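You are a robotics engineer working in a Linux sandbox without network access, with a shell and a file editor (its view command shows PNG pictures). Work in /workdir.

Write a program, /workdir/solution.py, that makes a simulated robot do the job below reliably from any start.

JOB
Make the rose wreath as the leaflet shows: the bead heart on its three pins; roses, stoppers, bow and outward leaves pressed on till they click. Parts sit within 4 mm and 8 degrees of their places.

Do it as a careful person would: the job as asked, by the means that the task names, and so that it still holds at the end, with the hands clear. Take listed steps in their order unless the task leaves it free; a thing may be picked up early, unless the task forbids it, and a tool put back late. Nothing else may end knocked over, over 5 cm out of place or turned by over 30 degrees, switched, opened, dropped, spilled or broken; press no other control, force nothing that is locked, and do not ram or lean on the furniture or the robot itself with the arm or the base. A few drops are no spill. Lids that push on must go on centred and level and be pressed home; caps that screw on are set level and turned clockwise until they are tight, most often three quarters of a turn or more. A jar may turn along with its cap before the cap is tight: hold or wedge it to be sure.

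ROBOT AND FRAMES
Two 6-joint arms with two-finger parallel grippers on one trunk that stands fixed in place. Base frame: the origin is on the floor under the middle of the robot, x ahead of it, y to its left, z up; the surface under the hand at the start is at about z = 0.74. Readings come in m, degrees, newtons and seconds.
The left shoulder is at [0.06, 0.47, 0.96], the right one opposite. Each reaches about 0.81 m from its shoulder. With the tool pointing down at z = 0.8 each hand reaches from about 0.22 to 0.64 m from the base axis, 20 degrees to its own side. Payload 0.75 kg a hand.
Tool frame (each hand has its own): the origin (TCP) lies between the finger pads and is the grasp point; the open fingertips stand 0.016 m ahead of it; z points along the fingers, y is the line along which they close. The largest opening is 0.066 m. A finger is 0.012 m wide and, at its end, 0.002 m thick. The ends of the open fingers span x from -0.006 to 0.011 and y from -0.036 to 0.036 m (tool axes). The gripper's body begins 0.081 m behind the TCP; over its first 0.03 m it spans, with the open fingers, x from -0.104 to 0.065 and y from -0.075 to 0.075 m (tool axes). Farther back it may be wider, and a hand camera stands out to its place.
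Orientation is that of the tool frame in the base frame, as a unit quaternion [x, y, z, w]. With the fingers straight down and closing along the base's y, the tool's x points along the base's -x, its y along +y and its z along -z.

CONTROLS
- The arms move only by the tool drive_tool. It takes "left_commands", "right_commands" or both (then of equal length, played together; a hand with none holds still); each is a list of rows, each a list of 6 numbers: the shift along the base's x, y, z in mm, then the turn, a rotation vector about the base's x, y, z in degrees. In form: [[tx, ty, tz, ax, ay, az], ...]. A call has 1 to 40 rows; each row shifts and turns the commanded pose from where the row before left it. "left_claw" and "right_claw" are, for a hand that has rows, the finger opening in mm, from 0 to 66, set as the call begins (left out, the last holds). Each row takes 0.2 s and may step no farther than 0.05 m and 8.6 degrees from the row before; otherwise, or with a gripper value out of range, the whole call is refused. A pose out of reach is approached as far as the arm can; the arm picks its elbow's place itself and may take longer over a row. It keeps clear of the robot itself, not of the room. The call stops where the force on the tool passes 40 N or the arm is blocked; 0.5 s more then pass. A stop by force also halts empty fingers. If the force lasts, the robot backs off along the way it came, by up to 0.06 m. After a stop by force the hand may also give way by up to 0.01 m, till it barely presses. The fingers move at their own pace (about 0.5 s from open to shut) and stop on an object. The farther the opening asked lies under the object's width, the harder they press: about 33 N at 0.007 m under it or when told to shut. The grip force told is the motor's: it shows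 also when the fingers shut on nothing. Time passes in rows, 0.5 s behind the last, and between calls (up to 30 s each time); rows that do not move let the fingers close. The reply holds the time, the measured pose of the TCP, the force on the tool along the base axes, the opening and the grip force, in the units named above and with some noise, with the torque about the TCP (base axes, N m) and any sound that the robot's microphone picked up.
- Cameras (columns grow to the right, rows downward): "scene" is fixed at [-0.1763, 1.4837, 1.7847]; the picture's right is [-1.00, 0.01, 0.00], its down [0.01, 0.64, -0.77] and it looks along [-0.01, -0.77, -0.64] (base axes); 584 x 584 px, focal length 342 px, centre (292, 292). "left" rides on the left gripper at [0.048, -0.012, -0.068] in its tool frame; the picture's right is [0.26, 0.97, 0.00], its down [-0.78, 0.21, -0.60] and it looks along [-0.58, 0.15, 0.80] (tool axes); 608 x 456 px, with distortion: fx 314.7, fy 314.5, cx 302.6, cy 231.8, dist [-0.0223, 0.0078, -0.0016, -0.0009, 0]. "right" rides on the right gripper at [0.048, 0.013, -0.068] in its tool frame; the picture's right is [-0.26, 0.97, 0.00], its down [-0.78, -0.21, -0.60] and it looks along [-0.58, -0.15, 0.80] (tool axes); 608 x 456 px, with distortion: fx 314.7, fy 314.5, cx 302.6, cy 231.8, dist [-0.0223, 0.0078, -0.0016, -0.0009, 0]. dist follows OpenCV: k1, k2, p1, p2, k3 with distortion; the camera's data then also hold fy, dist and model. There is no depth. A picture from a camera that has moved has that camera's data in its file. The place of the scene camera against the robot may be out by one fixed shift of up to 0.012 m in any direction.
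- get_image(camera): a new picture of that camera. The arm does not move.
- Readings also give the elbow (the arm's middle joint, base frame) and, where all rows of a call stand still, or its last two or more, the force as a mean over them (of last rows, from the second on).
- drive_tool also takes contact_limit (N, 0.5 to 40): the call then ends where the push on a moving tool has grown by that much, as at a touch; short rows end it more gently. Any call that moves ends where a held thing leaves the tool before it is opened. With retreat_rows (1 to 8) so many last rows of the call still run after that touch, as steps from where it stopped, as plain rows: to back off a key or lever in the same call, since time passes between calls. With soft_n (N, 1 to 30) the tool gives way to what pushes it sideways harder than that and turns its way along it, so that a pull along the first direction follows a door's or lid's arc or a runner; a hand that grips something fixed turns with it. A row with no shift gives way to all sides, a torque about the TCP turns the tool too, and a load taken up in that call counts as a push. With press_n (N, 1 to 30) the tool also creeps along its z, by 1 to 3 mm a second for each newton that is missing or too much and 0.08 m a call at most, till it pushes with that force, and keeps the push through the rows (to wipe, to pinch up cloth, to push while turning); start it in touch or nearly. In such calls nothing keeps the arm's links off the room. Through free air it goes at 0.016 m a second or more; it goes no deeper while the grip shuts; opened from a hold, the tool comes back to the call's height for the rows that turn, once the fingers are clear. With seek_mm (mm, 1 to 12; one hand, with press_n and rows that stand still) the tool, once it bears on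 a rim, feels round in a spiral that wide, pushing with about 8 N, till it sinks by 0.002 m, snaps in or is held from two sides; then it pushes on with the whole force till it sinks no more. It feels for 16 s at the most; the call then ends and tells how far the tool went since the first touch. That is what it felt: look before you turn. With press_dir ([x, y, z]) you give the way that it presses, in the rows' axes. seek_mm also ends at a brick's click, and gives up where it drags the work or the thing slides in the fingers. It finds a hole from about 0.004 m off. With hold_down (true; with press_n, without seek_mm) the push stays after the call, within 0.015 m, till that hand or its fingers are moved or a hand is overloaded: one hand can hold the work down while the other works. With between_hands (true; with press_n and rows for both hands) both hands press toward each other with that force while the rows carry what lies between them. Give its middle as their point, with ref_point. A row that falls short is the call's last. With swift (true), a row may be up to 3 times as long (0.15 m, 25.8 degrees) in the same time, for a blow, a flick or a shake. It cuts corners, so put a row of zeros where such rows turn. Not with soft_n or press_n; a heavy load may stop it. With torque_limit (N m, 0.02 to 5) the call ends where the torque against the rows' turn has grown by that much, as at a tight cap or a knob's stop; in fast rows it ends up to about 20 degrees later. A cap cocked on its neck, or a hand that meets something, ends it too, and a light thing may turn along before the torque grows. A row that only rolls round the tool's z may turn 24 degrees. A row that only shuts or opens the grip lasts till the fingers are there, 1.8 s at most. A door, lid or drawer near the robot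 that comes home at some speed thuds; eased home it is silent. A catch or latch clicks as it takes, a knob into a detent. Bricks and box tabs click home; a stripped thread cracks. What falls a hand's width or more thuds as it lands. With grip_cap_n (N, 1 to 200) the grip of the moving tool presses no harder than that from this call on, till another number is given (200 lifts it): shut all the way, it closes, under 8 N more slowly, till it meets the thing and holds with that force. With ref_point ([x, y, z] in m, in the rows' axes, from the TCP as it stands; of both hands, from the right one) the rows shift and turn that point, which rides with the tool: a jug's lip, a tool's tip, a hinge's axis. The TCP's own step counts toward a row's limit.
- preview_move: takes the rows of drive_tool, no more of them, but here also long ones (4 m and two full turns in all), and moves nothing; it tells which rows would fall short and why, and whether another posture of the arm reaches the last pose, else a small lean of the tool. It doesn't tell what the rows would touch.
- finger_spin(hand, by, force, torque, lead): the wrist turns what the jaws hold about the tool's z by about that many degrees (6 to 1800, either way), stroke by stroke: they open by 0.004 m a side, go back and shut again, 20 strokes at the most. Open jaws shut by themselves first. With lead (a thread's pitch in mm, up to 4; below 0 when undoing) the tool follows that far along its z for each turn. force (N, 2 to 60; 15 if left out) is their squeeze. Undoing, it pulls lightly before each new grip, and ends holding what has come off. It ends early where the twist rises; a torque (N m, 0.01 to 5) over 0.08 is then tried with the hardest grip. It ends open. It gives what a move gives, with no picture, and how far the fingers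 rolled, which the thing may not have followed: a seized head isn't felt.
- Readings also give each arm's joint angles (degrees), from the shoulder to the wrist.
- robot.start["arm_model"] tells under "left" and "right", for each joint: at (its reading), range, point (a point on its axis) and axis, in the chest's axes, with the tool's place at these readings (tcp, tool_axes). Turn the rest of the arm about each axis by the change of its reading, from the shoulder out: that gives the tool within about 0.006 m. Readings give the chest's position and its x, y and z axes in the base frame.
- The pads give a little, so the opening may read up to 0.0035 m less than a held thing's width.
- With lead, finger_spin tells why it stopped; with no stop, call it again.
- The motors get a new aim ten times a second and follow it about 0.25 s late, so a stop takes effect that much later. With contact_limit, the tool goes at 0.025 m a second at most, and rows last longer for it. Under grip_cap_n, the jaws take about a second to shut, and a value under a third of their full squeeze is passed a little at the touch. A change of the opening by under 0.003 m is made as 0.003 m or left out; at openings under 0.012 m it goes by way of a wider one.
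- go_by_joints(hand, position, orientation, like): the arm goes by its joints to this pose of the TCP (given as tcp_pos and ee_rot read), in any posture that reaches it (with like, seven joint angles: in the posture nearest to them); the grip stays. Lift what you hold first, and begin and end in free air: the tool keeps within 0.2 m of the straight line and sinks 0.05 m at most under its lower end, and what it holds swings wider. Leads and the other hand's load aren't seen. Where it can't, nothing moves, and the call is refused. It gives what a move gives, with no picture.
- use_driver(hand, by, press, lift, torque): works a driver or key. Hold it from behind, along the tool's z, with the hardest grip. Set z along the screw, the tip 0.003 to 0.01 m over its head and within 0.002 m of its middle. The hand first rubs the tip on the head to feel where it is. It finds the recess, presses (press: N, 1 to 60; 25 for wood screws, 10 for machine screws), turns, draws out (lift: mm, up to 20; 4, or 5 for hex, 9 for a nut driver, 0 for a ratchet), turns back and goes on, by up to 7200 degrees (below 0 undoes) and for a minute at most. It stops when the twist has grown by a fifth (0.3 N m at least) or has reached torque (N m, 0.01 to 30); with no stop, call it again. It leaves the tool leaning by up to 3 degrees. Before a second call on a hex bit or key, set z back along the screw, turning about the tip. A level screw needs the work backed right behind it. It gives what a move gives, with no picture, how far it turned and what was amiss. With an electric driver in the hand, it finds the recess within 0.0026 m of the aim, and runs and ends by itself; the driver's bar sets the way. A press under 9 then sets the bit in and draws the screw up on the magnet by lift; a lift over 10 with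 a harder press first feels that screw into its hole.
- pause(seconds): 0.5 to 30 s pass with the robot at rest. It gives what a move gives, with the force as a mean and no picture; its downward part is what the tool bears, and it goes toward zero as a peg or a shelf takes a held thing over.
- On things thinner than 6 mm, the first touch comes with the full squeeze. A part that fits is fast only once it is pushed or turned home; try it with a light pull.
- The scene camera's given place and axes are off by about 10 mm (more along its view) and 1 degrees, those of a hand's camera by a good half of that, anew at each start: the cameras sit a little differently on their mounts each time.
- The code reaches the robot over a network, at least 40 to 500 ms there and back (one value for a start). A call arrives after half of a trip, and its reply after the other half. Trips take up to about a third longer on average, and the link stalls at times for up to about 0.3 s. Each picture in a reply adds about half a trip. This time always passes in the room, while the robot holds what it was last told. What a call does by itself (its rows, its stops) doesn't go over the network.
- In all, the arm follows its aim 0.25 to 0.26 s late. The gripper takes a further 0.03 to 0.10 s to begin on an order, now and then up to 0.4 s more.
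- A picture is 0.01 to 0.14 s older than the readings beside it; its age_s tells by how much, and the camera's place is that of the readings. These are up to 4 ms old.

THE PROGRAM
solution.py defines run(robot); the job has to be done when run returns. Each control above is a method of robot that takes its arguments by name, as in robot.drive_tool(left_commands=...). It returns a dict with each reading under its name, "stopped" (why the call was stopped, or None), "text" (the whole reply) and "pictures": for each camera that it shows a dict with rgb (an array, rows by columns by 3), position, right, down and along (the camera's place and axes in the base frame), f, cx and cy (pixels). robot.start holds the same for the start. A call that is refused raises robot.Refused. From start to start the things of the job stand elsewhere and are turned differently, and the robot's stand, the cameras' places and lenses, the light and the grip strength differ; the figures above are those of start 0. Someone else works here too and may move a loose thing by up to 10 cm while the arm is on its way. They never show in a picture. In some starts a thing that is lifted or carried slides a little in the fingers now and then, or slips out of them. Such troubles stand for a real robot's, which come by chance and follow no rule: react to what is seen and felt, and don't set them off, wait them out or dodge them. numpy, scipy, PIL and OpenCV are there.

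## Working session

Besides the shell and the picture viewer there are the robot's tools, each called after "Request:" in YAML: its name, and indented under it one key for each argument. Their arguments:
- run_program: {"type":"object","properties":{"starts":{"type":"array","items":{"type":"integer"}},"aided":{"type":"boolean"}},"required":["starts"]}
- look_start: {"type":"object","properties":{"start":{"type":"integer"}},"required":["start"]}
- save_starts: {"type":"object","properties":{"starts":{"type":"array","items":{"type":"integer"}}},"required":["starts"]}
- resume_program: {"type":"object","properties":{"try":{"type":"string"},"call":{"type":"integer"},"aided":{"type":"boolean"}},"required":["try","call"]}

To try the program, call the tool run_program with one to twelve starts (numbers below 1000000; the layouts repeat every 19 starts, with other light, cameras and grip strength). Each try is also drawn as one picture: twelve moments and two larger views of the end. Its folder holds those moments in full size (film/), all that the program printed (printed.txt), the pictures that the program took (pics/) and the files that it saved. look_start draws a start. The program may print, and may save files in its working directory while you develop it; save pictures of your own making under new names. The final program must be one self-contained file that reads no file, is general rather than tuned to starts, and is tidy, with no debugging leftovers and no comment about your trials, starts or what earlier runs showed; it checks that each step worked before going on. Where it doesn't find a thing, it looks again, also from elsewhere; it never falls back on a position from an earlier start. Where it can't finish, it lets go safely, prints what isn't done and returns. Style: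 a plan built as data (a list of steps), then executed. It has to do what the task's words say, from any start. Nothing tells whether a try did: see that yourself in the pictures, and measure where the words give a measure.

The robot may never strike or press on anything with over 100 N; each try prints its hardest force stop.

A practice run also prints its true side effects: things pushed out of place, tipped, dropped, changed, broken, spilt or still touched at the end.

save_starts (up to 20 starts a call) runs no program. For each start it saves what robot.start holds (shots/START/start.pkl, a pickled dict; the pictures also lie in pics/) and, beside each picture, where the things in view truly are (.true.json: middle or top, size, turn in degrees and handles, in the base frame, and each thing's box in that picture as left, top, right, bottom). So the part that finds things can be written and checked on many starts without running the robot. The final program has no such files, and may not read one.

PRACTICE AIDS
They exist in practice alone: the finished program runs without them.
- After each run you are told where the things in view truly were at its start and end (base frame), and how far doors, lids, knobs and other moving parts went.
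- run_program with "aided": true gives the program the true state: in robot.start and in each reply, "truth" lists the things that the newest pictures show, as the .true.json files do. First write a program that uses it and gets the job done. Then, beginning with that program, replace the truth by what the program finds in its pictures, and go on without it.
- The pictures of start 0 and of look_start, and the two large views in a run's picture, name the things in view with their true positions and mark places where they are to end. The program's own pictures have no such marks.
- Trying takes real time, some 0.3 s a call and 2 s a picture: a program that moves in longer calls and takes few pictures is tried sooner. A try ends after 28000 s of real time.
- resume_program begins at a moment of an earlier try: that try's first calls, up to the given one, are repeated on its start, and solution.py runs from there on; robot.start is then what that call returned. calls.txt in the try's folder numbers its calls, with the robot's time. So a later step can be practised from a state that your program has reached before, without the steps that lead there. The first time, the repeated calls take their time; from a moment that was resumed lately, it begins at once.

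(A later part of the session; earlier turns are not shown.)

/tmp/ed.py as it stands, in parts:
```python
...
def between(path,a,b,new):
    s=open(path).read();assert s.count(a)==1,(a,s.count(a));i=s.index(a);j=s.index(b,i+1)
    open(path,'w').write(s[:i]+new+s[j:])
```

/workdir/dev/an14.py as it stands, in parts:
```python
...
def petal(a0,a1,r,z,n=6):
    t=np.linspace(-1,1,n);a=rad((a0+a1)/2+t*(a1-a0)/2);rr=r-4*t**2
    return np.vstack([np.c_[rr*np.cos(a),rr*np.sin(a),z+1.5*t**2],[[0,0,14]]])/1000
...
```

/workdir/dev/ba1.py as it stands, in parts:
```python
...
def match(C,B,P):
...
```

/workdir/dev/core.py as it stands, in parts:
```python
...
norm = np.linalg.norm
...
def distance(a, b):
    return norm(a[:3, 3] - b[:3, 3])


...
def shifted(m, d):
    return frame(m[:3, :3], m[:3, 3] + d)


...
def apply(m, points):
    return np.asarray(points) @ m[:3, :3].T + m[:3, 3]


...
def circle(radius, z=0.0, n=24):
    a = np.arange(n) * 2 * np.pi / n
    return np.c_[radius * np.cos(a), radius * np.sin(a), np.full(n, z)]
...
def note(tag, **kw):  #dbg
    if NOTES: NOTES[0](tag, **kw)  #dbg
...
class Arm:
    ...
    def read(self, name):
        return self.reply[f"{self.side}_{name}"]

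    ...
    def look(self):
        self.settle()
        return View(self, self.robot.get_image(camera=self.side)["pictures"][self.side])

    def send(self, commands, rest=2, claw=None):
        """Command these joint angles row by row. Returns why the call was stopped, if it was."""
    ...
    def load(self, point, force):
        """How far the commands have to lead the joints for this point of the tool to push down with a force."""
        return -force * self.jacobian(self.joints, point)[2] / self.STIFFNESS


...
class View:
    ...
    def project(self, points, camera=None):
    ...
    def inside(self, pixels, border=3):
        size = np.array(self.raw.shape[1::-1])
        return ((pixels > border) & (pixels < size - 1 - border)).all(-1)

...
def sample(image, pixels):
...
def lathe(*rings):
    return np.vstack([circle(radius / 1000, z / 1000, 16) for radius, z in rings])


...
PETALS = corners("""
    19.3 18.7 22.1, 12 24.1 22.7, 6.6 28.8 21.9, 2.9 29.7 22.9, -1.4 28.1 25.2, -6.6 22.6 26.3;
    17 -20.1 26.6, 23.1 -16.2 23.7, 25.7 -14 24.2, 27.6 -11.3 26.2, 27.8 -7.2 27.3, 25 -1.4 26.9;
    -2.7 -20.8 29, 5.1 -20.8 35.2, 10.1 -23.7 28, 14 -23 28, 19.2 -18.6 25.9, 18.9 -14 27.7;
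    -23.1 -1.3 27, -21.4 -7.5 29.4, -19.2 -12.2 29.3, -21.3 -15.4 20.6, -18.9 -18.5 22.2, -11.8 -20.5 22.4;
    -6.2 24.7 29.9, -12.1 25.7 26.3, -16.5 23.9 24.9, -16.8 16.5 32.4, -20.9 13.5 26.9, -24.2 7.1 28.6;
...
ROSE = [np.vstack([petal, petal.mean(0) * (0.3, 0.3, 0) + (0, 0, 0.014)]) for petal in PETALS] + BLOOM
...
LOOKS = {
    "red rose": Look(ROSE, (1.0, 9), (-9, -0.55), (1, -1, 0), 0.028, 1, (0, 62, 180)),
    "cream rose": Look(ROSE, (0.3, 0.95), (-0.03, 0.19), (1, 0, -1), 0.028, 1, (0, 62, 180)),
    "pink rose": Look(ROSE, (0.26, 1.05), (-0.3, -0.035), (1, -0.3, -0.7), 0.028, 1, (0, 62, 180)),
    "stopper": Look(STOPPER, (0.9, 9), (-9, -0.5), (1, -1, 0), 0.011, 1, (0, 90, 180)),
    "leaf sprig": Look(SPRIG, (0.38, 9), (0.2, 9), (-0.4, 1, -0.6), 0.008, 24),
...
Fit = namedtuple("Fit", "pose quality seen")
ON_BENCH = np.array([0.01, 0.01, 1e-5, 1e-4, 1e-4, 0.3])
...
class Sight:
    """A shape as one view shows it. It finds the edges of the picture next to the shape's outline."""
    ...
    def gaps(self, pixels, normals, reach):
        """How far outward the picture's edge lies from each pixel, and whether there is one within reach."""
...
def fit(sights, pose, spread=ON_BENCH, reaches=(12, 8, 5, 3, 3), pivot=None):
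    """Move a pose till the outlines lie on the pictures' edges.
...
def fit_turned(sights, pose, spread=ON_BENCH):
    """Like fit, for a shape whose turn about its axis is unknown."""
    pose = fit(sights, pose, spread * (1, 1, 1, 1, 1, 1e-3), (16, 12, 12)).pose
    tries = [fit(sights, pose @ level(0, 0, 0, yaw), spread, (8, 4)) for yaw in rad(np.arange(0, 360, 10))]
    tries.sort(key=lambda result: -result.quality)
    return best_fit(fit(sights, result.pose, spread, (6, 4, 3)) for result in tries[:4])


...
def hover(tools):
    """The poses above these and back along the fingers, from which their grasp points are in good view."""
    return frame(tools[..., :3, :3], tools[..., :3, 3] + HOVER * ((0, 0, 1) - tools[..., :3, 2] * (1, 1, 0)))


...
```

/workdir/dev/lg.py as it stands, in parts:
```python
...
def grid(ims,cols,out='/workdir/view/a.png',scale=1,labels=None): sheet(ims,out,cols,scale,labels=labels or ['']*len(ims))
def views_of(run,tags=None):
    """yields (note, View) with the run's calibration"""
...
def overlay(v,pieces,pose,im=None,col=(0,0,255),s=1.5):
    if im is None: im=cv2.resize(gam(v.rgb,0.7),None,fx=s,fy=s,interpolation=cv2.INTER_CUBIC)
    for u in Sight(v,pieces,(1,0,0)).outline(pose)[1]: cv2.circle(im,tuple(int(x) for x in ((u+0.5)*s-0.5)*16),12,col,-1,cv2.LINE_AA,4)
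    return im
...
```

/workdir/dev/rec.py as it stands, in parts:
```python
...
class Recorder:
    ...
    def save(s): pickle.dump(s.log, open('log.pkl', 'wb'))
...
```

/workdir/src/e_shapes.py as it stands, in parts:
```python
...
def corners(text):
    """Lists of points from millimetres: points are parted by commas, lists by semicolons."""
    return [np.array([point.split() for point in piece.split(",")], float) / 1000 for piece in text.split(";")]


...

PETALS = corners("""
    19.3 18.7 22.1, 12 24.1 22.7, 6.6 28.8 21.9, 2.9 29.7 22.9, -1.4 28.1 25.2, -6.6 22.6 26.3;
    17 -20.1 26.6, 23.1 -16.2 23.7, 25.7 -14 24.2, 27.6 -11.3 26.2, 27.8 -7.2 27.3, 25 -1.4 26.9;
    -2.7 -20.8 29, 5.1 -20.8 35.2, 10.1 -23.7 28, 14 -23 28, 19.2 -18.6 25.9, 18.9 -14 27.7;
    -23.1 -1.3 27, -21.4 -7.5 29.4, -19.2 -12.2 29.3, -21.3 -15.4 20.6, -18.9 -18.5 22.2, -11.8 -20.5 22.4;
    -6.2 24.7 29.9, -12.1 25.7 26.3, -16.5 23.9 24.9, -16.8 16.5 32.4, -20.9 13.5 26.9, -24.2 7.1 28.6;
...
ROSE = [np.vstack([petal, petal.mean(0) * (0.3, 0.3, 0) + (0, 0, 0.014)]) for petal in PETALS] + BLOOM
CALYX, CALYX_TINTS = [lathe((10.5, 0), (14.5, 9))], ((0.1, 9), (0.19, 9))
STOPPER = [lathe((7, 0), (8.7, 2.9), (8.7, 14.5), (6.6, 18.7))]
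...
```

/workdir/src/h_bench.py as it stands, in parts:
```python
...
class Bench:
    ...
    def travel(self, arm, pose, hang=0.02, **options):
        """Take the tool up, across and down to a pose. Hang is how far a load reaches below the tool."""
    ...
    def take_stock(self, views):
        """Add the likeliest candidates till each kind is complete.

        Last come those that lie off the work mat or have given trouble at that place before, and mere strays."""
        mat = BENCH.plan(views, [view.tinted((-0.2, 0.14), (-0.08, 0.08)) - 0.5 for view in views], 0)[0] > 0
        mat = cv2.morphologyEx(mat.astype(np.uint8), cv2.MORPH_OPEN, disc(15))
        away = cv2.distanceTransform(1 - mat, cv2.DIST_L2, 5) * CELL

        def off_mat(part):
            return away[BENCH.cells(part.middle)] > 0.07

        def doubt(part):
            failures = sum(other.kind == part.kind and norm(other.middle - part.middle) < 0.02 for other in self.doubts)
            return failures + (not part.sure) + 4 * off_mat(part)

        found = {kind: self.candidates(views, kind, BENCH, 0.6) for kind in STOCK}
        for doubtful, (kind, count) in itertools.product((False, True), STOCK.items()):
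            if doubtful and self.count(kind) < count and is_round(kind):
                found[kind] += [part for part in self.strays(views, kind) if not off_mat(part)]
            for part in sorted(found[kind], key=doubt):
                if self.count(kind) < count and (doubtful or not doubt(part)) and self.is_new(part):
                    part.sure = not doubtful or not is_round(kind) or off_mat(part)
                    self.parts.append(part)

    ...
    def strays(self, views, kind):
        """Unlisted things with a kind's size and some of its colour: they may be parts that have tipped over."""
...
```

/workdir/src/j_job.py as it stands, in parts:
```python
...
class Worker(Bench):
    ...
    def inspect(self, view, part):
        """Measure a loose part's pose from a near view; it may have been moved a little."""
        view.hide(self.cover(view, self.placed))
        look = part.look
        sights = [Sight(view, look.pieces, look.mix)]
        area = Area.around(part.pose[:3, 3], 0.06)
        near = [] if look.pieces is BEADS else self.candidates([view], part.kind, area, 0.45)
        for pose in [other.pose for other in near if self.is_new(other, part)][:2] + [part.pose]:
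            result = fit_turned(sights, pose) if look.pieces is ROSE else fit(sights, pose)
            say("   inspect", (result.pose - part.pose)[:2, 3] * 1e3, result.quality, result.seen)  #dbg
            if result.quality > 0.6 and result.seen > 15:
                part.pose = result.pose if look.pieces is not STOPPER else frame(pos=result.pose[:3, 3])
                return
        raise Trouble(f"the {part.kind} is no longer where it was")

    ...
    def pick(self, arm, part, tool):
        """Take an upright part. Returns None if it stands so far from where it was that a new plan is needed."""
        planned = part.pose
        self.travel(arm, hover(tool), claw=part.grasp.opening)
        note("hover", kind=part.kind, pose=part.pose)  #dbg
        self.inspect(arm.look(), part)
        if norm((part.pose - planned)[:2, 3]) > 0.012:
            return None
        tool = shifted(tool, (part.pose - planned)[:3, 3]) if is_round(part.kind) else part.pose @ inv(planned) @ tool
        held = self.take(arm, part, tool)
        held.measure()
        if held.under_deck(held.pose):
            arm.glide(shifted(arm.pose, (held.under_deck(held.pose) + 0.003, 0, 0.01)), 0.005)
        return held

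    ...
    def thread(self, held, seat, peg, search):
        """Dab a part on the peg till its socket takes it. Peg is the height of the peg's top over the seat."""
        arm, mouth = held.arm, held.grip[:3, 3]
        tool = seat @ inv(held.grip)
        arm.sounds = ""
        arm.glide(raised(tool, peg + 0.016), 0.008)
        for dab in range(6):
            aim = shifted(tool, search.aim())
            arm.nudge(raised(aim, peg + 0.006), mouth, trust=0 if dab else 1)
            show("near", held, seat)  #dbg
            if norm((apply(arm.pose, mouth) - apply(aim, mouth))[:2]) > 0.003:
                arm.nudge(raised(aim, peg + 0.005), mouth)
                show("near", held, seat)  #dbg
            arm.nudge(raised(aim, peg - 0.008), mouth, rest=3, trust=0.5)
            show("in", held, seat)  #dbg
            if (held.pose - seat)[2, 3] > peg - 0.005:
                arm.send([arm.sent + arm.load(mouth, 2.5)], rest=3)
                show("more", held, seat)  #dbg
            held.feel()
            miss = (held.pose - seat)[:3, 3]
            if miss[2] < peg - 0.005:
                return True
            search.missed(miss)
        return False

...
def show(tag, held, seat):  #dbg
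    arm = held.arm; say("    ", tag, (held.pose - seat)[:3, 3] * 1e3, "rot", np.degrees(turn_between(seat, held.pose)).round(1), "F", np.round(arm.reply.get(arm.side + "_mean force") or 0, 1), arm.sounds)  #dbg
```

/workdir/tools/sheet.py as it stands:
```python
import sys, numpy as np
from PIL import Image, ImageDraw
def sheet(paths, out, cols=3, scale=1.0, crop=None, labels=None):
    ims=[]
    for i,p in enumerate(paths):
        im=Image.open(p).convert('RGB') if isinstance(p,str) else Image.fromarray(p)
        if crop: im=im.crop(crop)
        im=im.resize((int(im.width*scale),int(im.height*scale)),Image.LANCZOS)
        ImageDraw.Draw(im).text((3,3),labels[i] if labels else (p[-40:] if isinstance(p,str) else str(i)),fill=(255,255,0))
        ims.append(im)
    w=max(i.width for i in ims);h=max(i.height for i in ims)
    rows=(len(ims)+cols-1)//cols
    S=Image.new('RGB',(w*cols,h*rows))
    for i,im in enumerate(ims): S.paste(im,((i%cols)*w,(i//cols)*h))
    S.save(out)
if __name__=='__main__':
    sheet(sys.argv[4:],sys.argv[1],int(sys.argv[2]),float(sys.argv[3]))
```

```bash
cd /workdir; cat > /tmp/r1.py <<'E'
import sys;sys.path.insert(0,'/workdir/dev')
import core
from lg import *
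from multiprocessing import Pool
def job(run):
    out=[]
    try: V,arms,form=views_of(run,('hover',))
    except Exception as e: return []
    for v in V:
        k=v.note['kind']
        if 'rose' not in k: continue
        lean=np.degrees(np.arccos(-v.tool[2,2]))
        if lean<13 and hash((run,v.n))%4: continue
        s=Sight(v,ROSE,LOOKS[k].mix);r=fit_turned([s],v.note['pose'])
        v.arm.robot=None;v.truth=None
        for a in arms.values(): a.robot=None;a.reply=None
        out.append(dict(run=run,n=v.n,kind=k,lean=lean,view=v,pose=r.pose,q=r.quality,d=distance(r.pose,v.note['pose'])))
    return out
if __name__=='__main__':
    runs=[r for r in sorted(os.listdir('/workdir/runs')) if r[:3] in('017','018','019','020','024')]
    with Pool(2) as p: R=sum(p.map(job,runs),[])
    pickle.dump(R,open('/tmp/roses.pkl','wb'));print(len(R))
E
time python3 /tmp/r1.py; ls -la /tmp/roses.pkl
cat > /tmp/r2.py <<'E'
import sys;sys.path.insert(0,'/workdir/dev')
from lg import *
R=pickle.load(open('/tmp/roses.pkl','rb'))
S=sorted([r for r in R if r['lean']>24 and r['d']<0.012],key=lambda r:r['q'])
print([(r['run'][:3]+'/'+r['run'][9:],round(r['lean']),round(r['q'],2)) for r in S])
seen=set();ims=[];labs=[]
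for r in S:
    key=(r['run'],round(r['pose'][0,3],2))
    if key in seen: continue
    seen.add(key);v=r['view']
    im=overlay(v,ROSE,r['pose'],s=2);c=(v.project(apply(r['pose'],(0,0,0.022)))*2).astype(int)
    ims.append(np.pad(im,((200,200),(200,200),(0,0)))[c[1]+200-140:c[1]+200+140,c[0]+200-160:c[0]+200+160]);labs.append('%s %.0f %.2f'%(r['run'],r['lean'],r['q']))
grid(ims[:12],4,labels=labs[:12])
E
python3 /tmp/r2.py
```

```text
350
-rw-r--r-- 1 agent agent 388660040 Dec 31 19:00 /tmp/roses.pkl
[('017/8', 25, np.float64(0.0)), ('019/23', 32, np.float64(0.0)), ('019/22', 49, np.float64(0.15)), ('024/57', 39, np.float64(0.3)), ('024/57', 39, np.float64(0.31)), ('024/57', 39, np.float64(0.31)), ('019/22', 29, np.float64(0.34)), ('019/29', 29, np.float64(0.37)), ('020/38', 39, np.float64(0.41)), ('019/34', 29, np.float64(0.41)), ('017/19', 39, np.float64(0.5)), ('024/57', 30, np.float64(0.52)), ('024/57', 30, np.float64(0.52)), ('024/62', 29, np.float64(0.52)), ('024/57', 30, np.float64(0.55)), ('024/57', 30, np.float64(0.55)), ('024/57', 31, np.float64(0.57)), ('020/38', 37, np.float64(0.58)), ('024/57', 31, np.float64(0.59)), ('019/23', 61, np.float64(0.6)), ('019/22', 46, np.float64(0.6)), ('017/2', 29, np.float64(0.65)), ('017/2', 29, np.float64(0.66)), ('019/24', 62, np.float64(0.66)), ('020/55', 26, np.float64(0.68)), ('020/50', 25, np.float64(0.69)), ('017/19', 31, np.float64(0.7)), ('017/14', 29, np.float64(0.7)), ('017/12', 26, np.float64(0.7)), ('020/52', 29, np.float64(0.71)), ('020/38', 31, np.float64(0.71)), ('024/64', 30, np.float64(0.71)), ('020/43', 29, np.float64(0.72)), ('019/22', 29, np.float64(0.72)), ('020/44', 26, np.float64(0.72)), ('019/36', 25, np.float64(0.73)), ('019/26', 29, np.float64(0.73)), ('017/14', 25, np.float64(0.73)), ('019/37', 25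, np.float64(0.74)), ('020/42', 25, np.float64(0.74)), ('019/32', 25, np.float64(0.74)), ('017/13', 26, np.float64(0.74)), ('020/52', 25, np.float64(0.75)), ('024/56', 25, np.float64(0.75)), ('017/19', 26, np.float64(0.75)), ('017/11', 26, np.float64(0.75)), ('024/65', 26, np.float64(0.75)), ('020/38', 26, np.float64(0.75)), ('017/14', 31, np.float64(0.76)), ('020/49', 25, np.float64(0.77)), ('024/56', 24, np.float64(0.77)), ('024/62', 26, np.float64(0.77)), ('019/24', 29, np.float64(0.77)), ('024/61', 25, np.float64(0.78)), ('020/42', 26, np.float64(0.78)), ('024/61', 26, np.float64(0.79)), ('020/46', 26, np.float64(0.79)), ('020/43', 26, np.float64(0.8)), ('019/25', 26, np.float64(0.81)), ('019/29', 26, np.float64(0.81)), ('024/60', 29, np.float64(0.82)), ('024/63', 26, np.float64(0.82)), ('019/28', 25, np.float64(0.82)), ('024/67', 29, np.float64(0.82)), ('019/23', 26, np.float64(0.82)), ('024/67', 25, np.float64(0.82)), ('020/41', 29, np.float64(0.84)), ('017/2', 25, np.float64(0.84)), ('024/66', 26, np.float64(0.86)), ('020/49', 27, np.float64(0.86)), ('019/28', 26, np.float64(0.86)), ('024/66', 25, np.float64(0.86)), ('019/37', 24, np.float64(0.87)), ('017/8', 24, np.float64(0.89)), ('018/5', 45, np.float64(0.91)), ('018/5', 55, np.float64(0.92)), ('018/3', 38, np.float64(0.92)), ('020/44', 49, np.float64(0.92)), ('018/5', 49, np.float64(0.93)), ('019/23', 49, np.float64(0.93)), ('020/41', 43, np.float64(0.94)), ('020/44', 47, np.float64(0.94)), ('018/3', 49, np.float64(0.94)), ('018/3', 49, np.float64(0.94)), ('019/24', 44, np.float64(0.95)), ('018/3', 31, np.float64(0.95))]
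real	0m39.337s
user	1m10.765s
sys	0m1.636s
```

View /workdir/view/a.png

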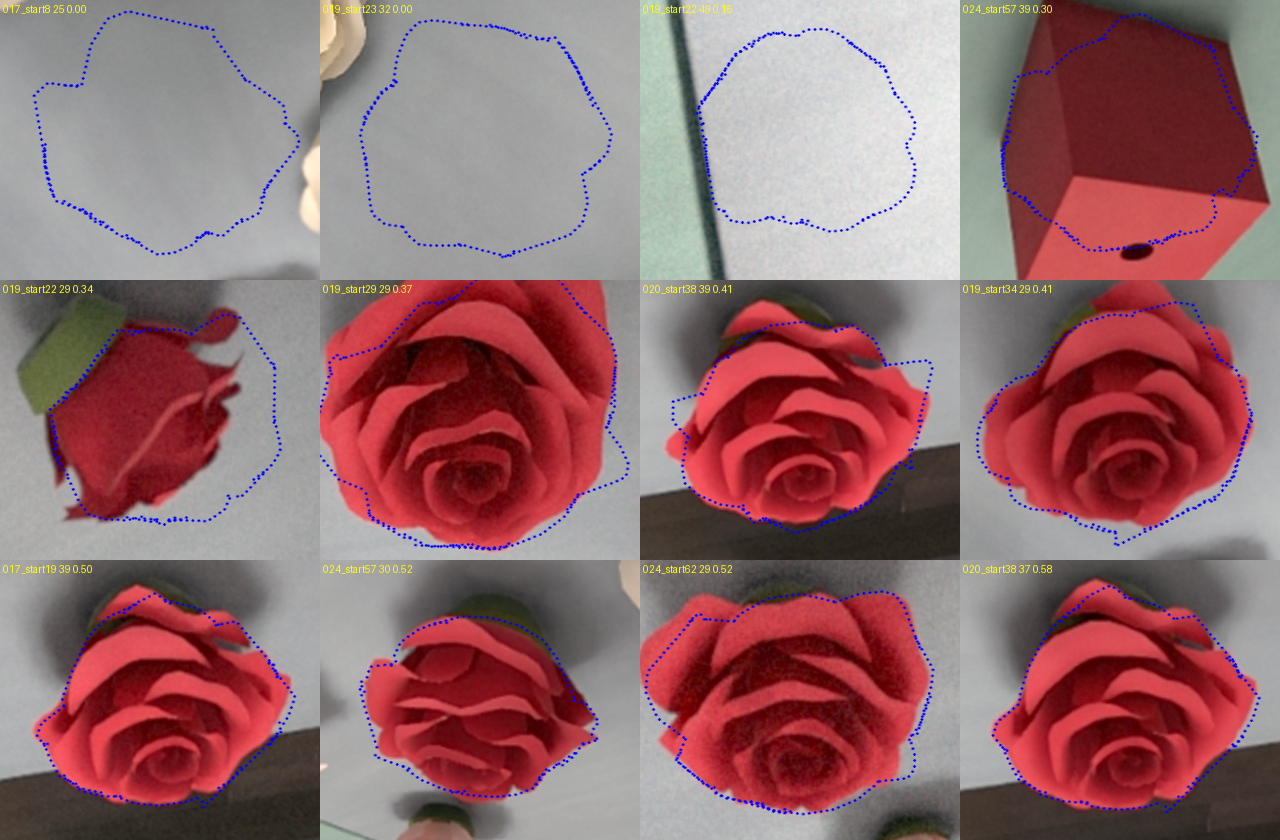

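```bash
cd /workdir; cat > /tmp/r3.py <<'E'
import sys;sys.path.insert(0,'/workdir/dev')
import core
from lg import *
from multiprocessing import Pool
R=pickle.load(open('/tmp/roses.pkl','rb'))
for r in R:
    v=r['view'];r['sight']=Sight(v,ROSE,LOOKS[r['kind']].mix)
def elev(r):
    e=r['view'].camera[:3,3]-apply(r['pose'],(0,0,0.025));return np.degrees(np.arccos(e[2]/norm(e)))
def restart(i):
    r=R[i];best=Fit(r['pose'],r['q'],0)
    if r['q']<0.7:
        for d in [(0,0,0),*circle(0.006,n=4)]:
            f=fit_turned([r['sight']],shifted(r['pose'],d))
            if f.quality>best.quality: best=f
    return best.pose,best.quality
def outline(s,pieces,pose):
    view=s.view;P=[];N=[];I=[];W=[];off=0
    mask=np.zeros(s.image.shape,np.uint8)
    for piece in pieces:
        pixels=view.project(apply(pose,piece));a=cv2.convexHull(pixels.astype(np.float32),returnPoints=False)[:,0];b=np.roll(a,-1)
        cv2.fillConvexPoly(mask,np.round(pixels[a]*16).astype(np.int32),1,shift=4)
        edges=pixels[b]-pixels[a];lengths=norm(edges,axis=1);ends=np.cumsum(lengths);along=np.arange(1.5,ends[-1],2);i=np.searchsorted(ends,along)
        share=((ends[i]-along)/lengths[i])[:,None]
        P.append(piece[a[i]]*share+piece[b[i]]*(1-share));N.append(edges[i,::-1]*(1,-1)/lengths[i,None]);I.append(np.c_[a[i],b[i]]+off);W.append(np.c_[share,1-share]);off+=len(piece)
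    P,N,I,W=apply(pose,np.vstack(P)),np.vstack(N),np.vstack(I),np.vstack(W);px=view.project(P)
    seen=view.inside(px,6)&(sample(mask,px+1.5*N)==0)&(sample(s.hidden,px+3*N)+sample(s.hidden,px-3*N)==0)
    return P[seen],px[seen],N[seen],I[seen],W[seen]
def step(a):
    i,pieces,pose,reach=a;r=R[i];s=r['sight'];s.pieces=pieces
    f=fit([s],pose,ON_BENCH,(4,3));pose=f.pose
    P,px,N,I,W=outline(s,pieces,pose);g,found=s.gaps(px,N,reach)
    sl=np.stack([((s.view.project(P+d*1e-5)-px)*N).sum(1)*1e5 for d in pose[:3,:3].T],1)*1e-3
    n=sum(map(len,pieces));J=np.zeros((len(P),n,3))
    for k in(0,1): np.add.at(J,(np.arange(len(P)),I[:,k]),sl*W[:,k:k+1])
    w=found/np.hypot(1,g/1.5)*r['w'];J=J.reshape(len(P),-1)*w[:,None]
    return J.T@J,J.T@(g*w),pose,f.quality
if __name__=='__main__':
    with Pool(2) as p:
        for r,(pose,q) in zip(R,p.map(restart,range(len(R)))): r['pose'],r['q']=pose,q
    for r in R: r['el']=elev(r);r['w']=1 if r['el']<45 else 1.5 if r['el']<55 else 2.5
    pickle.dump([(r['pose'],r['q'],r['el'],r['w']) for r in R],open('/tmp/rp.pkl','wb'))
    for lo,hi in((0,35),(35,45),(45,52),(52,58),(58,64),(64,90)):
        q=[r['q'] for r in R if lo<=r['el']<hi and r['q']>0.45];print(lo,hi,len(q),np.percentile(q,[0,10,50]).round(2))
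    print(sorted((round(r['q'],2),r['run'][:3]+'/'+r['run'][9:],round(r['el'])) for r in R if r['q']<0.62))
E
time python3 /tmp/r3.py | sed 's/np.float64//g'
```

```text
0 35 156 [0.75 0.86 0.92]
35 45 101 [0.7  0.76 0.84]
45 52 65 [0.52 0.7  0.77]
52 58 7 [0.58 0.59 0.61]
58 64 2 [0.56 0.57 0.58]
64 90 3 [0.6 0.6 0.6]
[((0.0), '019/23', 14), ((0.0), '020/49', 42), ((0.0), '024/66', 37), ((0.01), '017/8', 40), ((0.01), '019/37', 47), ((0.02), '024/59', 35), ((0.17), '019/22', 27), ((0.18), '017/14', 46), ((0.22), '024/57', 28), ((0.32), '024/57', 50), ((0.33), '019/29', 31), ((0.33), '024/57', 51), ((0.33), '024/57', 51), ((0.38), '019/22', 49), ((0.4), '019/24', 45), ((0.41), '020/44', 40), ((0.52), '019/37', 49), ((0.56), '024/57', 60), ((0.58), '024/57', 58), ((0.59), '024/57', 58), ((0.59), '024/57', 58), ((0.6), '019/22', 66), ((0.6), '019/23', 68), ((0.6), '024/57', 57), ((0.61), '020/38', 52), ((0.61), '024/57', 57)]
real	0m21.155s
user	0m34.858s
sys	0m0.370s
```

```bash
cd /workdir; awk '/call 91$/,/call 1[0-9][0-9]$/' runs/024_start66/out.txt | cut -c1-150 | head -75
```

```text
red rose [30.0, 27.0] right from [552.0, -242.0] cost 2.45 lean 27.0 via None call 91
   inspect [2.54, -1.26] 0.86 160
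   at [0.82, 1.07, 0.56] 0.6 
   shut [-0.42, 0.39, 0.29] [0.48, 0.05, -1.04] 0.7 w 43.0 g 33.1 grip [14.89, 0.8, 32.36]
   held [0.04, -0.01, -0.08] [0.0, 0.0, 0.0] q 0.74 0.74 90 w 43.0
   held [0.03, -0.04, -0.08] [0.0, 0.0, 0.0] q 0.69 0.69 90 w 43.0
   form [-0.07, 0.94] -0.32 q 0.85 386
     near [0.87, 0.12, 25.94] rot [-0.1, 0.0, -0.1] F [-4.4, -7.8, 0.5] 
     in [1.33, 2.14, 20.07] rot [0.2, -0.1, 0.1] F [-3.9, -6.0, 3.8] 
     more [1.24, 2.3, 19.86] rot [0.1, -0.3, 0.2] F [-2.0, -2.8, 6.9] 
     near [-0.2, 1.66, 23.65] rot [-0.0, -0.0, 0.1] F [3.2, 4.1, -2.2] 
     in [-0.54, 0.69, 16.14] rot [-0.4, 0.2, -0.0] F [-3.9, -6.6, 2.2] 
     more [-0.44, 0.58, 15.84] rot [-0.4, 0.2, -0.0] F [-1.6, -1.6, 3.2] 
     near [-0.94, -0.92, 20.34] rot [-0.9, 0.6, 0.2] F [-0.5, -0.2, -2.5] 
     in [0.73, 1.2, 19.16] rot [-0.3, 0.3, 0.1] F [-3.8, -5.8, 1.8] 
     more [0.83, 1.15, 19.04] rot [-0.4, 0.2, -0.1] F [-2.6, -3.0, 4.9] 
     near [0.23, -1.47, 23.6] rot [-1.1, 0.4, 0.0] F [0.2, 0.4, -2.4] 
     in [1.69, 2.08, 22.65] rot [-0.1, 0.0, 0.1] F [0.9, 1.0, 1.8] 
     more [-0.6, -1.01, 16.43] rot [-0.8, 0.4, -0.0] F [-0.5, -1.2, 1.6] 
     near [0.42, 1.03, 27.84] rot [-0.2, 0.1, 0.1] F [2.4, 4.2, -1.9] 
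     in [2.22, 2.32, 21.9] rot [0.5, -0.3, 0.1] F [0.2, 1.4, 1.6] 
     more [-0.5, -0.46, 16.49] rot [-0.4, 0.5, 0.2] F [-2.1, -1.7, 5.4] 
     near [0.78, -0.92, 24.58] rot [-0.2, 0.3, 0.1] F [1.2, 2.3, -2.3] 
     in [1.71, 0.1, 19.62] rot [0.3, 0.1, 0.0] F [-2.3, -3.4, 2.1] 
     more [1.61, 0.2, 19.42] rot [0.3, 0.1, 0.0] F [-3.6, -4.0, 4.6] 
   held [0.06, -0.02, 0.02] [0.0, 0.0, 0.0] q 0.73 0.74 90 w 43.0
   held [0.07, -0.02, 0.03] [0.0, 0.0, 0.0] q 0.72 0.72 90 w 43.0
   form [0.32, -0.14] -0.34 q 0.85 378
     near [2.23, -2.49, 25.81] rot [-0.1, 0.4, 0.1] F [-5.2, -7.2, 0.8] 
     in [4.89, 0.48, 20.23] rot [0.5, -0.2, 0.0] F [-3.8, -6.8, 5.4] 
     more [5.05, 0.82, 20.12] rot [0.6, -0.3, -0.1] F [-3.3, -7.3, 8.2] 
     near [3.0, -0.75, 20.57] rot [-0.1, -0.0, -0.1] F [0.7, 0.3, -2.2] 
     in [4.45, 1.94, 20.41] rot [0.6, -0.3, -0.1] F [0.6, -0.3, 3.6] 
     more [4.21, 1.59, 20.38] rot [0.3, -0.3, -0.2] F [0.8, 0.1, 5.8] 
     near [2.3, -0.57, 26.35] rot [-0.3, 0.0, -0.1] F [2.8, 4.4, -2.0] 
     in [1.74, -1.01, 19.57] rot [-0.4, 0.2, 0.2] F [-2.0, -2.9, 2.3] 
     more [1.68, -0.32, 19.48] rot [-0.3, 0.1, 0.2] F [0.2, 0.1, 5.3] 
     near [-2.03, -1.05, 22.85] rot [-0.8, 0.5, 0.2] F [0.3, 0.1, -2.3] 
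     in [-1.89, 1.02, 17.08] rot [-0.4, 0.6, 0.2] F [-4.3, -7.8, 1.1] 
     more [-1.25, 1.67, 16.28] rot [-0.3, 0.4, 0.2] F [-1.4, -4.2, 3.1] 
     near [-1.6, 0.44, 25.46] rot [-0.8, 0.8, 0.2] F [0.2, 0.8, -2.3] 
     near [0.96, -1.28, 26.65] rot [-0.8, 0.7, 0.0] F [0.8, 1.4, -1.7] 
     in [2.14, -0.22, 21.58] rot [-0.1, 0.2, 0.0] F [-1.0, -0.5, 1.4] 
     more [1.72, -1.15, 20.18] rot [-0.4, 0.4, -0.1] F [-1.9, -1.1, 3.3] 
     near [-1.02, -1.07, 26.67] rot [-0.4, 0.9, -0.5] F [2.0, 2.6, -2.0] 
     in [0.72, 1.34, 21.6] rot [0.4, 0.0, -0.1] F [1.0, 1.5, 1.3] 
     more [-0.99, -0.3, 16.9] rot [-0.2, 0.5, 0.1] F [-1.6, -2.3, 1.9] 
   held [0.08, -0.03, 0.1] [0.0, 0.0, 0.0] q 0.76 0.76 90 w 43.0
   held [0.1, -0.05, 0.08] [0.0, 0.0, 0.0] q 0.74 0.73 90 w 43.0
   form [0.02, 0.86] -0.34 q 0.85 364
     near [0.21, 0.37, 30.15] rot [0.4, -0.0, 0.1] F [-1.0, -2.0, 1.0] 
     in [0.53, 0.14, 17.05] rot [0.2, 0.0, -0.0] F [-2.9, -3.0, 3.1] 
     more [-0.44, -1.07, 13.24] rot [-0.0, -0.0, 0.1] F [0.3, 2.7, 2.4] 
     down [0.04, -2.01, 1.72] rot [-0.5, 0.0, -0.0] F [-5.3, -8.1, 3.3] 
     press 4 [0.45, -1.32, 0.37] rot [-0.1, 0.1, -0.0] F [-1.6, -2.2, 5.6] snap
red rose [30.0, -27.0] right from [248.0, -382.0] cost 1.0 lean 16.0 via None call 173
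```

```bash
cd /workdir; awk '/call 411$/,/^bead/' runs/024_start63/out.txt | cut -c1-150 | grep -v "more" | head -45;  awk '/call 737$/,/END/' runs/024_start56/out.txt | cut -c1-150 | grep -v "more\|near" | head -45
```

```text
pink rose [78.0, 91.0] left from [307.88, -60.75] cost 0.23 lean 8.0 via None call 411
   inspect [0.72, 0.13] 0.92 180
   at [-0.49, 0.18, -0.66] 0.6 
   shut [-0.1, -0.32, 0.09] [0.07, -0.06, 0.41] 0.82 w 43.2 g 26.3 grip [5.74, -0.33, 34.9]
   held [-0.43, -0.01, 0.67] [-0.0, 0.0, -0.01] q 0.51 0.49 83 w 43.2
   held [-0.19, 0.07, 0.28] [-0.0, -0.0, -0.01] q 0.58 0.59 83 w 43.2
   form [4.43, 0.76] -1.26 q 0.84 368
     near [-0.05, -0.88, 26.7] rot [-0.1, 0.2, 0.2] F [-3.0, 1.5, 0.6] 
     in [1.51, 0.06, 16.75] rot [0.2, 0.1, 0.3] F [-3.9, 3.1, 5.7] 
     near [0.48, 1.28, 24.69] rot [0.7, 0.1, 0.0] F [1.5, -0.6, -2.2] 
     in [1.91, 0.19, 18.78] rot [0.6, -0.2, 0.2] F [-2.1, 2.6, 5.3] 
     near [-0.5, 0.04, 25.23] rot [1.2, 0.2, 0.1] F [0.6, -0.1, -2.3] 
     in [2.19, -1.35, 19.84] rot [0.9, -0.3, 0.1] F [-1.3, 1.5, 5.3] 
     near [1.25, 0.27, 27.81] rot [1.2, -0.4, 0.0] F [1.9, -1.5, -1.8] 
     in [3.39, -1.22, 20.21] rot [1.0, -0.8, 0.2] F [-2.5, 2.2, 6.1] 
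     near [0.92, 0.07, 25.09] rot [1.3, -0.2, -0.0] F [2.5, -1.2, -1.8] 
     in [2.2, -0.67, 19.4] rot [1.1, -0.5, 0.2] F [-1.2, 3.0, 5.9] 
     near [-0.2, 0.35, 26.37] rot [1.4, -0.4, 0.3] F [2.4, -1.5, -1.8] 
     in [1.09, -0.33, 18.86] rot [1.4, -0.6, -0.2] F [-3.0, 3.8, 6.4] 
   held [-0.4, 0.03, 0.72] [-0.0, -0.0, -0.01] q 0.45 0.47 83 w 43.2
   held [-0.29, 0.02, 0.54] [-0.0, -0.0, -0.01] q 0.47 0.49 83 w 43.2
   form [-1.23, 0.76] -0.85 q 0.86 377
     near [1.34, -2.25, 27.3] rot [-0.4, -0.5, -0.1] F [-1.4, 0.8, 1.4] 
     in [1.38, 0.68, 14.19] rot [0.3, 0.0, -0.3] F [-1.8, 0.5, 2.5] 
     down [2.31, 1.3, 1.64] rot [0.5, 0.1, -0.2] F [-3.5, 2.2, 3.6] 
     press 4 [2.37, 1.16, 1.45] rot [0.4, 0.2, -0.3] F [-2.0, 0.4, 7.0] 
     press 8 [2.31, 1.44, 0.72] rot [0.6, 0.1, -0.8] F [-2.9, 0.3, 12.2] snap
bead heart [0.0, 0.0] left from [360.84, 401.95] cost 5.55 lean 7.0 via None call 463
bow [-126.0, 0.0] left from [279.62, -27.77] cost 6.33 lean 0.0 via None call 737
   inspect [-0.21, 0.05] 0.87 239
   at [-0.61, 0.88, 0.84] 0.6 
   shut [1.01, 0.91, -0.17] [-0.01, -0.05, 3.11] 0.8 w 11.1 g 27.3 grip [-2.0, 0.18, 26.96]
   roll 0.18 0.8
   held [0.2, 0.09, -1.06] [-0.0, -0.0, -0.18] q 0.67 0.77 84 w 11.1
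   roll 0.19 0.79
   held [0.2, 0.09, -1.04] [-0.0, -0.0, -0.19] q 0.66 0.76 84 w 11.1
   form [-0.3, -0.21] 1.41 q 0.85 80
     in [0.63, -1.48, 13.38] rot [0.1, -0.2, -0.1] F [-1.6, 4.0, 7.0] 
     in [1.03, -1.88, 13.38] rot [0.1, -0.2, -0.0] F [-2.0, 4.1, 7.1] 
     in [0.67, -0.91, 13.28] rot [0.7, -0.1, 0.2] F [-1.5, 3.3, 8.8] 
     in [0.82, -1.33, 13.16] rot [0.8, -0.2, 0.1] F [-1.5, 2.1, 8.4] 
     in [1.26, -0.81, 13.53] rot [1.0, -0.3, 0.3] F [-0.8, 3.0, 9.4] 
     in [-0.83, -0.28, 12.56] rot [1.5, -0.1, -0.1] F [-1.9, 2.6, 7.3] 
     down [-2.8, 0.54, 3.27] rot [1.9, 0.3, -0.1] F [-1.6, 1.2, 3.2] 
     press 4 [-2.91, 0.42, 1.55] rot [1.7, 0.2, -0.1] F [-0.9, 1.1, 6.5] 
     press 8 [-3.08, 0.75, 0.08] rot [1.8, 0.5, -0.1] F [-0.9, 1.2, 8.8] snap
   form [0.59, -0.59] 1.38 q 0.67 6
   points 3.15 [-0.39, 0.87, 0.37] q 0.86 272
The wreath is finished.
END cpu 47.663422812 wall 1628.3187279701233 calls 801
```

```bash
cd /workdir; cat > /tmp/s2.py <<'E'
import glob,re,numpy as np,collections
H=collections.defaultdict(list)
for f in sorted(glob.glob('/workdir/runs/0*_start*/out.txt')):
    run=f.split('/')[-2]
    if int(run[:3])<17: continue
    L=open(f).read().split('\n');kind=None
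    for i,l in enumerate(L):
        m=re.match(r'(\w+ ?\w*) \[.*\] (left|right) from .* lean ([\d.]+) via',l)
        if m: kind=m[1].split()[-1]
        m=re.match(r'     more \[(.*?), (.*?), (.*?)\]',l)
        if m:
            peg={'rose':20,'stopper':14.5}.get(kind,15)
            H[kind].append(peg-float(m[3]))
for k,v in H.items(): print(k,dict(sorted(collections.Counter((np.floor(np.array(v)*2)/2).tolist()).items())))
E
python3 /tmp/s2.py
```

```text
rose {-31.0: 1, -4.5: 1, -3.5: 1, -2.0: 1, -1.5: 1, -1.0: 11, -0.5: 13, 0.0: 16, 0.5: 16, 1.0: 21, 1.5: 17, 2.0: 10, 2.5: 8, 3.0: 10, 3.5: 21, 4.0: 14, 4.5: 9, 5.0: 7, 5.5: 4, 6.0: 10, 6.5: 20, 7.0: 17, 7.5: 23, 8.0: 29, 8.5: 33, 9.0: 33, 9.5: 13, 10.0: 11, 10.5: 12, 11.0: 5, 11.5: 6, 12.0: 2, 12.5: 3, 13.0: 4, 13.5: 1, 14.0: 1, 14.5: 1, 15.5: 1}
sprig {-2.0: 1, -1.0: 1, -0.5: 8, 0.0: 7, 0.5: 7, 1.0: 3, 1.5: 6, 2.0: 2, 2.5: 5, 3.0: 5, 3.5: 6, 4.0: 7, 4.5: 4, 5.0: 5, 5.5: 6, 6.0: 2, 6.5: 3, 7.0: 3, 7.5: 7, 8.0: 11, 8.5: 12, 9.0: 6, 9.5: 11, 10.0: 4, 10.5: 1, 11.0: 1, 11.5: 1, 12.5: 1}
stopper {-1.0: 3, 0.5: 4, 1.0: 6, 1.5: 20, 2.0: 14, 2.5: 10, 3.0: 3, 4.0: 4, 5.5: 2, 6.5: 1, 7.0: 4, 7.5: 1, 8.0: 2, 8.5: 7, 9.0: 2, 9.5: 4, 10.0: 1, 10.5: 1, 11.0: 2}
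bow {-37.0: 1, -26.0: 1, -15.5: 1, -10.0: 1, -2.0: 1, -1.5: 2, -1.0: 1, -0.5: 1, 0.0: 3, 0.5: 1, 1.0: 3, 1.5: 9, 2.0: 2, 2.5: 3, 3.0: 1, 3.5: 6, 4.0: 3, 4.5: 4, 5.0: 1, 6.0: 1, 7.5: 3, 8.0: 4, 8.5: 4, 9.0: 1, 9.5: 2, 10.0: 2}
```

```bash
cd /workdir; cat > /tmp/r4.py <<'E'
exec(open('/tmp/r3.py').read().split("if __name__")[0])
for r,t in zip(R,pickle.load(open('/tmp/rp.pkl','rb'))): r['pose'],r['q'],r['el'],r['w']=t
good=[i for i,r in enumerate(R) if r['q']>0.55 and (r['el']>40 or i%3==0)]
def report(tag,ids,q):
    print(tag,[ (lo,np.mean([x for i,x in zip(ids,q) if lo<=R[i]['el']<hi] or [0]).round(2).item()) for lo,hi in((0,35),(35,45),(45,52),(52,90))],'min',np.min(q).round(2),flush=True)
# parameters: petal corners, one shared root (scale, z), bloom rings
def build(x):
    P=x[:216].reshape(12,6,3)/1000;s,z=x[216],x[217]/1000;b=x[218:]
    return [np.vstack([p,p.mean(0)*(s/10,s/10,0)+(0,0,z)]) for p in P]+[lathe(b[0:2],b[2:4]),lathe(b[4:6],b[6:8],b[8:10])]
x0=np.r_[np.ravel(PETALS)*1000,3,14,16.2,11.8,21,22,10,30,15.6,38,8.3,41]
def train(ids,p,test):
    x=x0.copy();poses={i:R[i]['pose'] for i in ids}
    for it,reach in enumerate((5,5,4,4,3,3,3,3)):
        pieces=build(x);flat=np.vstack(pieces).ravel()*1000
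        D=np.array([(np.vstack(build(x+d*1e-3)).ravel()*1000-flat)/1e-3 for d in np.eye(len(x))]).T
        O=p.map(step,[(i,pieces,poses[i],reach) for i in ids])
        for i,o in zip(ids,O): poses[i]=o[2]
        A=D.T@sum(o[0] for o in O)@D;b=D.T@sum(o[1] for o in O)
        lam,damp=15,250
        x=x+np.linalg.solve(A+(lam+damp)*np.eye(len(x)),b-lam*(x-x0))*1.0
        if it in(0,7): report('  train %d'%it,ids,[o[3] for o in O])
    for tag,y in(('old',x0),('new',x)):
        if test: report('  test '+tag,test,[o[3] for o in p.map(step,[(i,build(y),R[i]['pose'],3) for i in test])])
    print('  drift mm',np.mean([distance(poses[i],R[i]['pose']) for i in ids])*1e3, x[216:].round(1))
    return x
if __name__=='__main__':
    with Pool(2) as p:
        train([i for i in good if R[i]['run'][:3]!='024'],p,[i for i in good if R[i]['run'][:3]=='024'])
        x=train(good,p,None);np.save('/tmp/rose_x.npy',x);print(abs(x-x0)[:216].max())
E
time OMP_NUM_THREADS=1 python3 /tmp/r4.py
```

```text
  train 0 [(0, 0.91), (35, 0.82), (45, 0.77), (52, 0.65)] min 0.59
  train 7 [(0, 0.92), (35, 0.86), (45, 0.84), (52, 0.73)] min 0.68
  test old [(0, 0.9), (35, 0.81), (45, 0.8), (52, 0.6)] min 0.57
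  test new [(0, 0.92), (35, 0.85), (45, 0.87), (52, 0.7)] min 0.68
  drift mm 0.1744654717952813 [ 2.4 14.2 14.7 11.9 19.9 22.5 10.  30.  15.5 38.4  8.3 41.8]
  train 0 [(0, 0.91), (35, 0.82), (45, 0.77), (52, 0.62)] min 0.57
  train 7 [(0, 0.91), (35, 0.86), (45, 0.84), (52, 0.76)] min 0.65
  drift mm 0.18828174755395125 [ 2.  14.2 15.2 13.1 19.9 22.  10.  30.  15.4 38.5  8.5 42. ]
1.3442185551074601
real	0m21.702s
user	0m29.951s
sys	0m8.427s
```

```bash
cd /workdir; cat > /tmp/e1.py <<'E'
import sys;sys.path.insert(0,'/tmp');from ed import *
import numpy as np
x=np.load('/tmp/rose_x.npy');P=x[:216].reshape(12,6,3)
g=lambda v:('%.1f'%v).replace('.0','') if ('%.1f'%v).endswith('.0') else '%.1f'%v
text=';\n'.join('    '+', '.join(' '.join(g(c) for c in p) for p in petal) for petal in P)
b=[g(v) for v in x[218:]]
between('src/e_shapes.py','PETALS = corners(','CALYX, CALYX_TINTS',f'''PETALS = corners("""
{text}""")
BLOOM = [lathe(({b[0]}, {b[1]}), ({b[2]}, {b[3]})), lathe(({b[4]}, {b[5]}), ({b[6]}, {b[7]}), ({b[8]}, {b[9]}))]
ROSE = [np.vstack([petal, petal.mean(0) * (0.2, 0.2, 0) + (0, 0, 0.0142)]) for petal in PETALS] + BLOOM
''')
sub('src/j_job.py','''            if result.quality > 0.6 and result.seen > 15:''','''            if result.quality > (0.52 if look.pieces is ROSE else 0.6) and result.seen > 15:''')
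sub('src/j_job.py','''        planned = part.pose
        self.travel(arm, hover(tool), claw=part.grasp.opening)''','''        planned, self.aim = part.pose, (arm, tool)
        self.travel(arm, hover(tool), claw=part.grasp.opening)''')
sub('src/j_job.py','''            if (held.pose - seat)[2, 3] > peg - 0.005:
                arm.send([arm.sent + arm.load(mouth, 2.5)], rest=3)
                show("more", held, seat)  #dbg
''','''            for least in (-np.inf, 0.0028):  # the joints' friction may hold back a part that has begun to enter
                if least < peg - (held.pose - seat)[2, 3] < 0.005:
                    arm.send([arm.sent + arm.load(mouth, 2.5)], rest=3)
                    show("more" if least < 0 else "again", held, seat)  #dbg
''')
sub('src/h_bench.py','''        Last come those that lie off the work mat or have given trouble at that place before, and mere strays."""''','''        Last come mere strays, and those that lie far off or off the work mat or have given trouble there before."""''')
sub('src/h_bench.py','''            return failures + (not part.sure) + 4 * off_mat(part)''','''            far = min(norm((part.middle - arm.shoulder)[:2]) for arm in self.arms) > 0.7
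            return failures + (not part.sure) + 2 * far + 4 * off_mat(part)''')
E
python3 /tmp/e1.py; sed -n 20,40p src/e_shapes.py; python3 dev/build.py dev/rec.py dev/e8.py; cat dev/build.py; grep -n "survey" runs/024_start57/out.txt | sed -n 2p | cut -c250-700
```

```text
PETALS = corners("""
    18.8 19.1 21.8, 11.8 23.9 22.4, 6.7 28.7 21.6, 2.9 29.7 22.7, -1.4 28 25, -6.1 22.8 25.5;
    17 -20.1 26.2, 23 -16.2 23.1, 25.8 -14 24, 27.7 -11 25.7, 27.8 -7.1 26.8, 24.8 -1.3 25.9;
    -2.9 -20.7 29.3, 5.7 -20.2 35.6, 10.2 -23.6 27.3, 13.9 -23 27.6, 19.2 -18.7 25.6, 19 -14 27.8;
    -23 -1.1 27.1, -21 -7.3 29.1, -18.5 -12.3 28.9, -21.3 -15.2 20.2, -18.6 -18.4 21.7, -11 -19.7 21.1;
    -5.5 24.8 30.1, -12.4 25.5 25.6, -16.4 23.7 24.5, -16.3 15.7 33.4, -20.9 13.5 26.9, -23.9 6.9 28.5;
    -20 14.8 26, -23 9.9 27.7, -24.1 5 30.7, -24.5 0.4 22.5, -22.1 -5.5 27.1, -20.5 -11.9 26.8;
    20.4 -9.4 33.6, 21.3 -8.3 33.6, 26.9 -1.1 29.7, 27.1 2.1 28.4, 25.6 5 29.4, 21.8 10.6 27.2;
    20.2 6 29.6, 22.2 9.6 27.9, 18.2 20.2 21.6, 17.1 17.5 27.3, 9 19.5 34.8, 6.5 21.5 30.6;
    -18.6 -14.7 27.4, -14.7 -21.4 29.5, -12.2 -23.4 30.9, -8.6 -23.9 31.8, -3.4 -22.7 32.4, 2 -20.3 32.3;
    -11.3 16.7 36.2, -17 18.8 29.1, -23 10.3 26.7, -24.7 3.6 30.4, -18.8 -1 33.2, -17.7 -7.4 31.9;
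    -1.4 -17.8 36.4, 4.3 -22 31.4, 10.2 -22.4 31.5, 14.7 -16.4 36.8, 17.3 -12.1 36.2, 17.6 -5.9 36.6;
    11.9 17.5 36.8, 6.6 20.4 32.5, -0.6 21.4 32.5, -9.5 25.5 28.1, -12.1 19.7 32.2, -12.4 13.1 34.8""")
BLOOM = [lathe((15.2, 13.1), (19.9, 22)), lathe((10, 30), (15.4, 38.5), (8.5, 42))]
ROSE = [np.vstack([petal, petal.mean(0) * (0.2, 0.2, 0) + (0, 0, 0.0142)]) for petal in PETALS] + BLOOM
CALYX, CALYX_TINTS = [lathe((10.5, 0), (14.5, 9))], ((0.1, 9), (0.19, 9))
STOPPER = [lathe((7, 0), (8.7, 2.9), (8.7, 14.5), (6.6, 18.7))]
SPRIG = [lathe((8, 0), (8, 16.4), (5.1, 19))] + corners("""
    4.8 2.6 4.5, 8.3 13.6 6.4, 13.7 20.8 9.5, 22.1 25 8, 31 25.3 6, 41.6 22.8 5.6, 47.6 19.2 3, 45.1 13.6 5.6,
import sys,glob
parts=sorted(glob.glob('/workdir/src/[a-y]_*.py'))
src=''.join(open(p).read() for p in parts)
open('/workdir/dev/core.py','w').write(src)
extra=''.join(open(p).read() for p in sys.argv[1:])
open('/workdir/solution.py','w').write(src+extra)
291], [564, 590], [266, 435], [249, 237]], 'bow': [[279, 33]], 'stopper': [[646, 648], [424, 500], [702, 420]]} [0.66, 0.17] 861
```

```bash
cd /workdir; sed -i 's/^R=pickle.load(open(.\/tmp\/roses.pkl.,.rb.))$/R=pickle.load(open("\/tmp\/roses.pkl","rb"))\nfor r in R: r["q"]=0/' /tmp/r3.py; cp /tmp/rp.pkl /tmp/rp_old.pkl; time OMP_NUM_THREADS=1 python3 /tmp/r3.py | sed 's/np.float64//g'; cat dev/simplan.py | head -40
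```

```text
0 35 153 [0.75 0.89 0.92]
35 45 104 [0.74 0.8  0.89]
45 52 65 [0.47 0.79 0.86]
52 58 6 [0.76 0.78 0.81]
58 64 3 [0.79 0.79 0.8 ]
64 90 3 [0.67 0.68 0.72]
[(0, '019/23', 14), (0, '020/49', 42), (0, '024/66', 37), ((0.01), '017/8', 40), ((0.01), '019/37', 47), ((0.02), '024/59', 34), ((0.15), '017/14', 47), ((0.17), '019/22', 24), ((0.23), '024/57', 28), ((0.31), '019/29', 31), ((0.33), '024/57', 50), ((0.34), '024/57', 50), ((0.34), '024/57', 51), ((0.37), '019/22', 49), ((0.42), '019/24', 45), ((0.43), '020/44', 40), ((0.47), '019/37', 47)]
from lg import *
import time
for run in sys.argv[1:]:
    if os.path.exists(f'/tmp/w{run}.pkl'): b=pickle.load(open(f'/tmp/w{run}.pkl','rb'));b.parts=[Part(p.kind,p.pose) for p in b.parts];b.bad_aims=[]
    else:
        V,arms,form=views_of(run,("survey",));V=V[:8];b=Worker(Fake(load(run)[0][0][2]));b.form=form
        b.take_stock(V)
        b.map_clutter(V);pickle.dump(b,open(f'/tmp/w{run}.pkl','wb'))
    for n,step in enumerate(PLAN):
        for k in range(3):
            try: m=b.choose(step,[p for p in b.parts if p.kind==step.kind and p.slot is None])
            except Trouble as t: print(t,end=' | ');break
            if n>=15: print(f"{step.kind[:4]}{(step.slot[:2,3]*1e3).round()}{m.arm.side[0]} c{m.cost:.1f} l{np.degrees(np.arccos(-m.tool[2,2])):.0f} cam{(inv(m.part.pose)@m.tool@m.arm.mount)[0,3]*1e3:.0f}",'' if m.spot is None else f"via{(m.spot[:2,3]*1e3).round()}",end=' | ')
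            if m.spot is None: m.part.slot=step.slot;break
            m.part.pose=m.spot
    print('\n')
real	2m15.422s
user	4m25.691s
sys	0m0.430s
```

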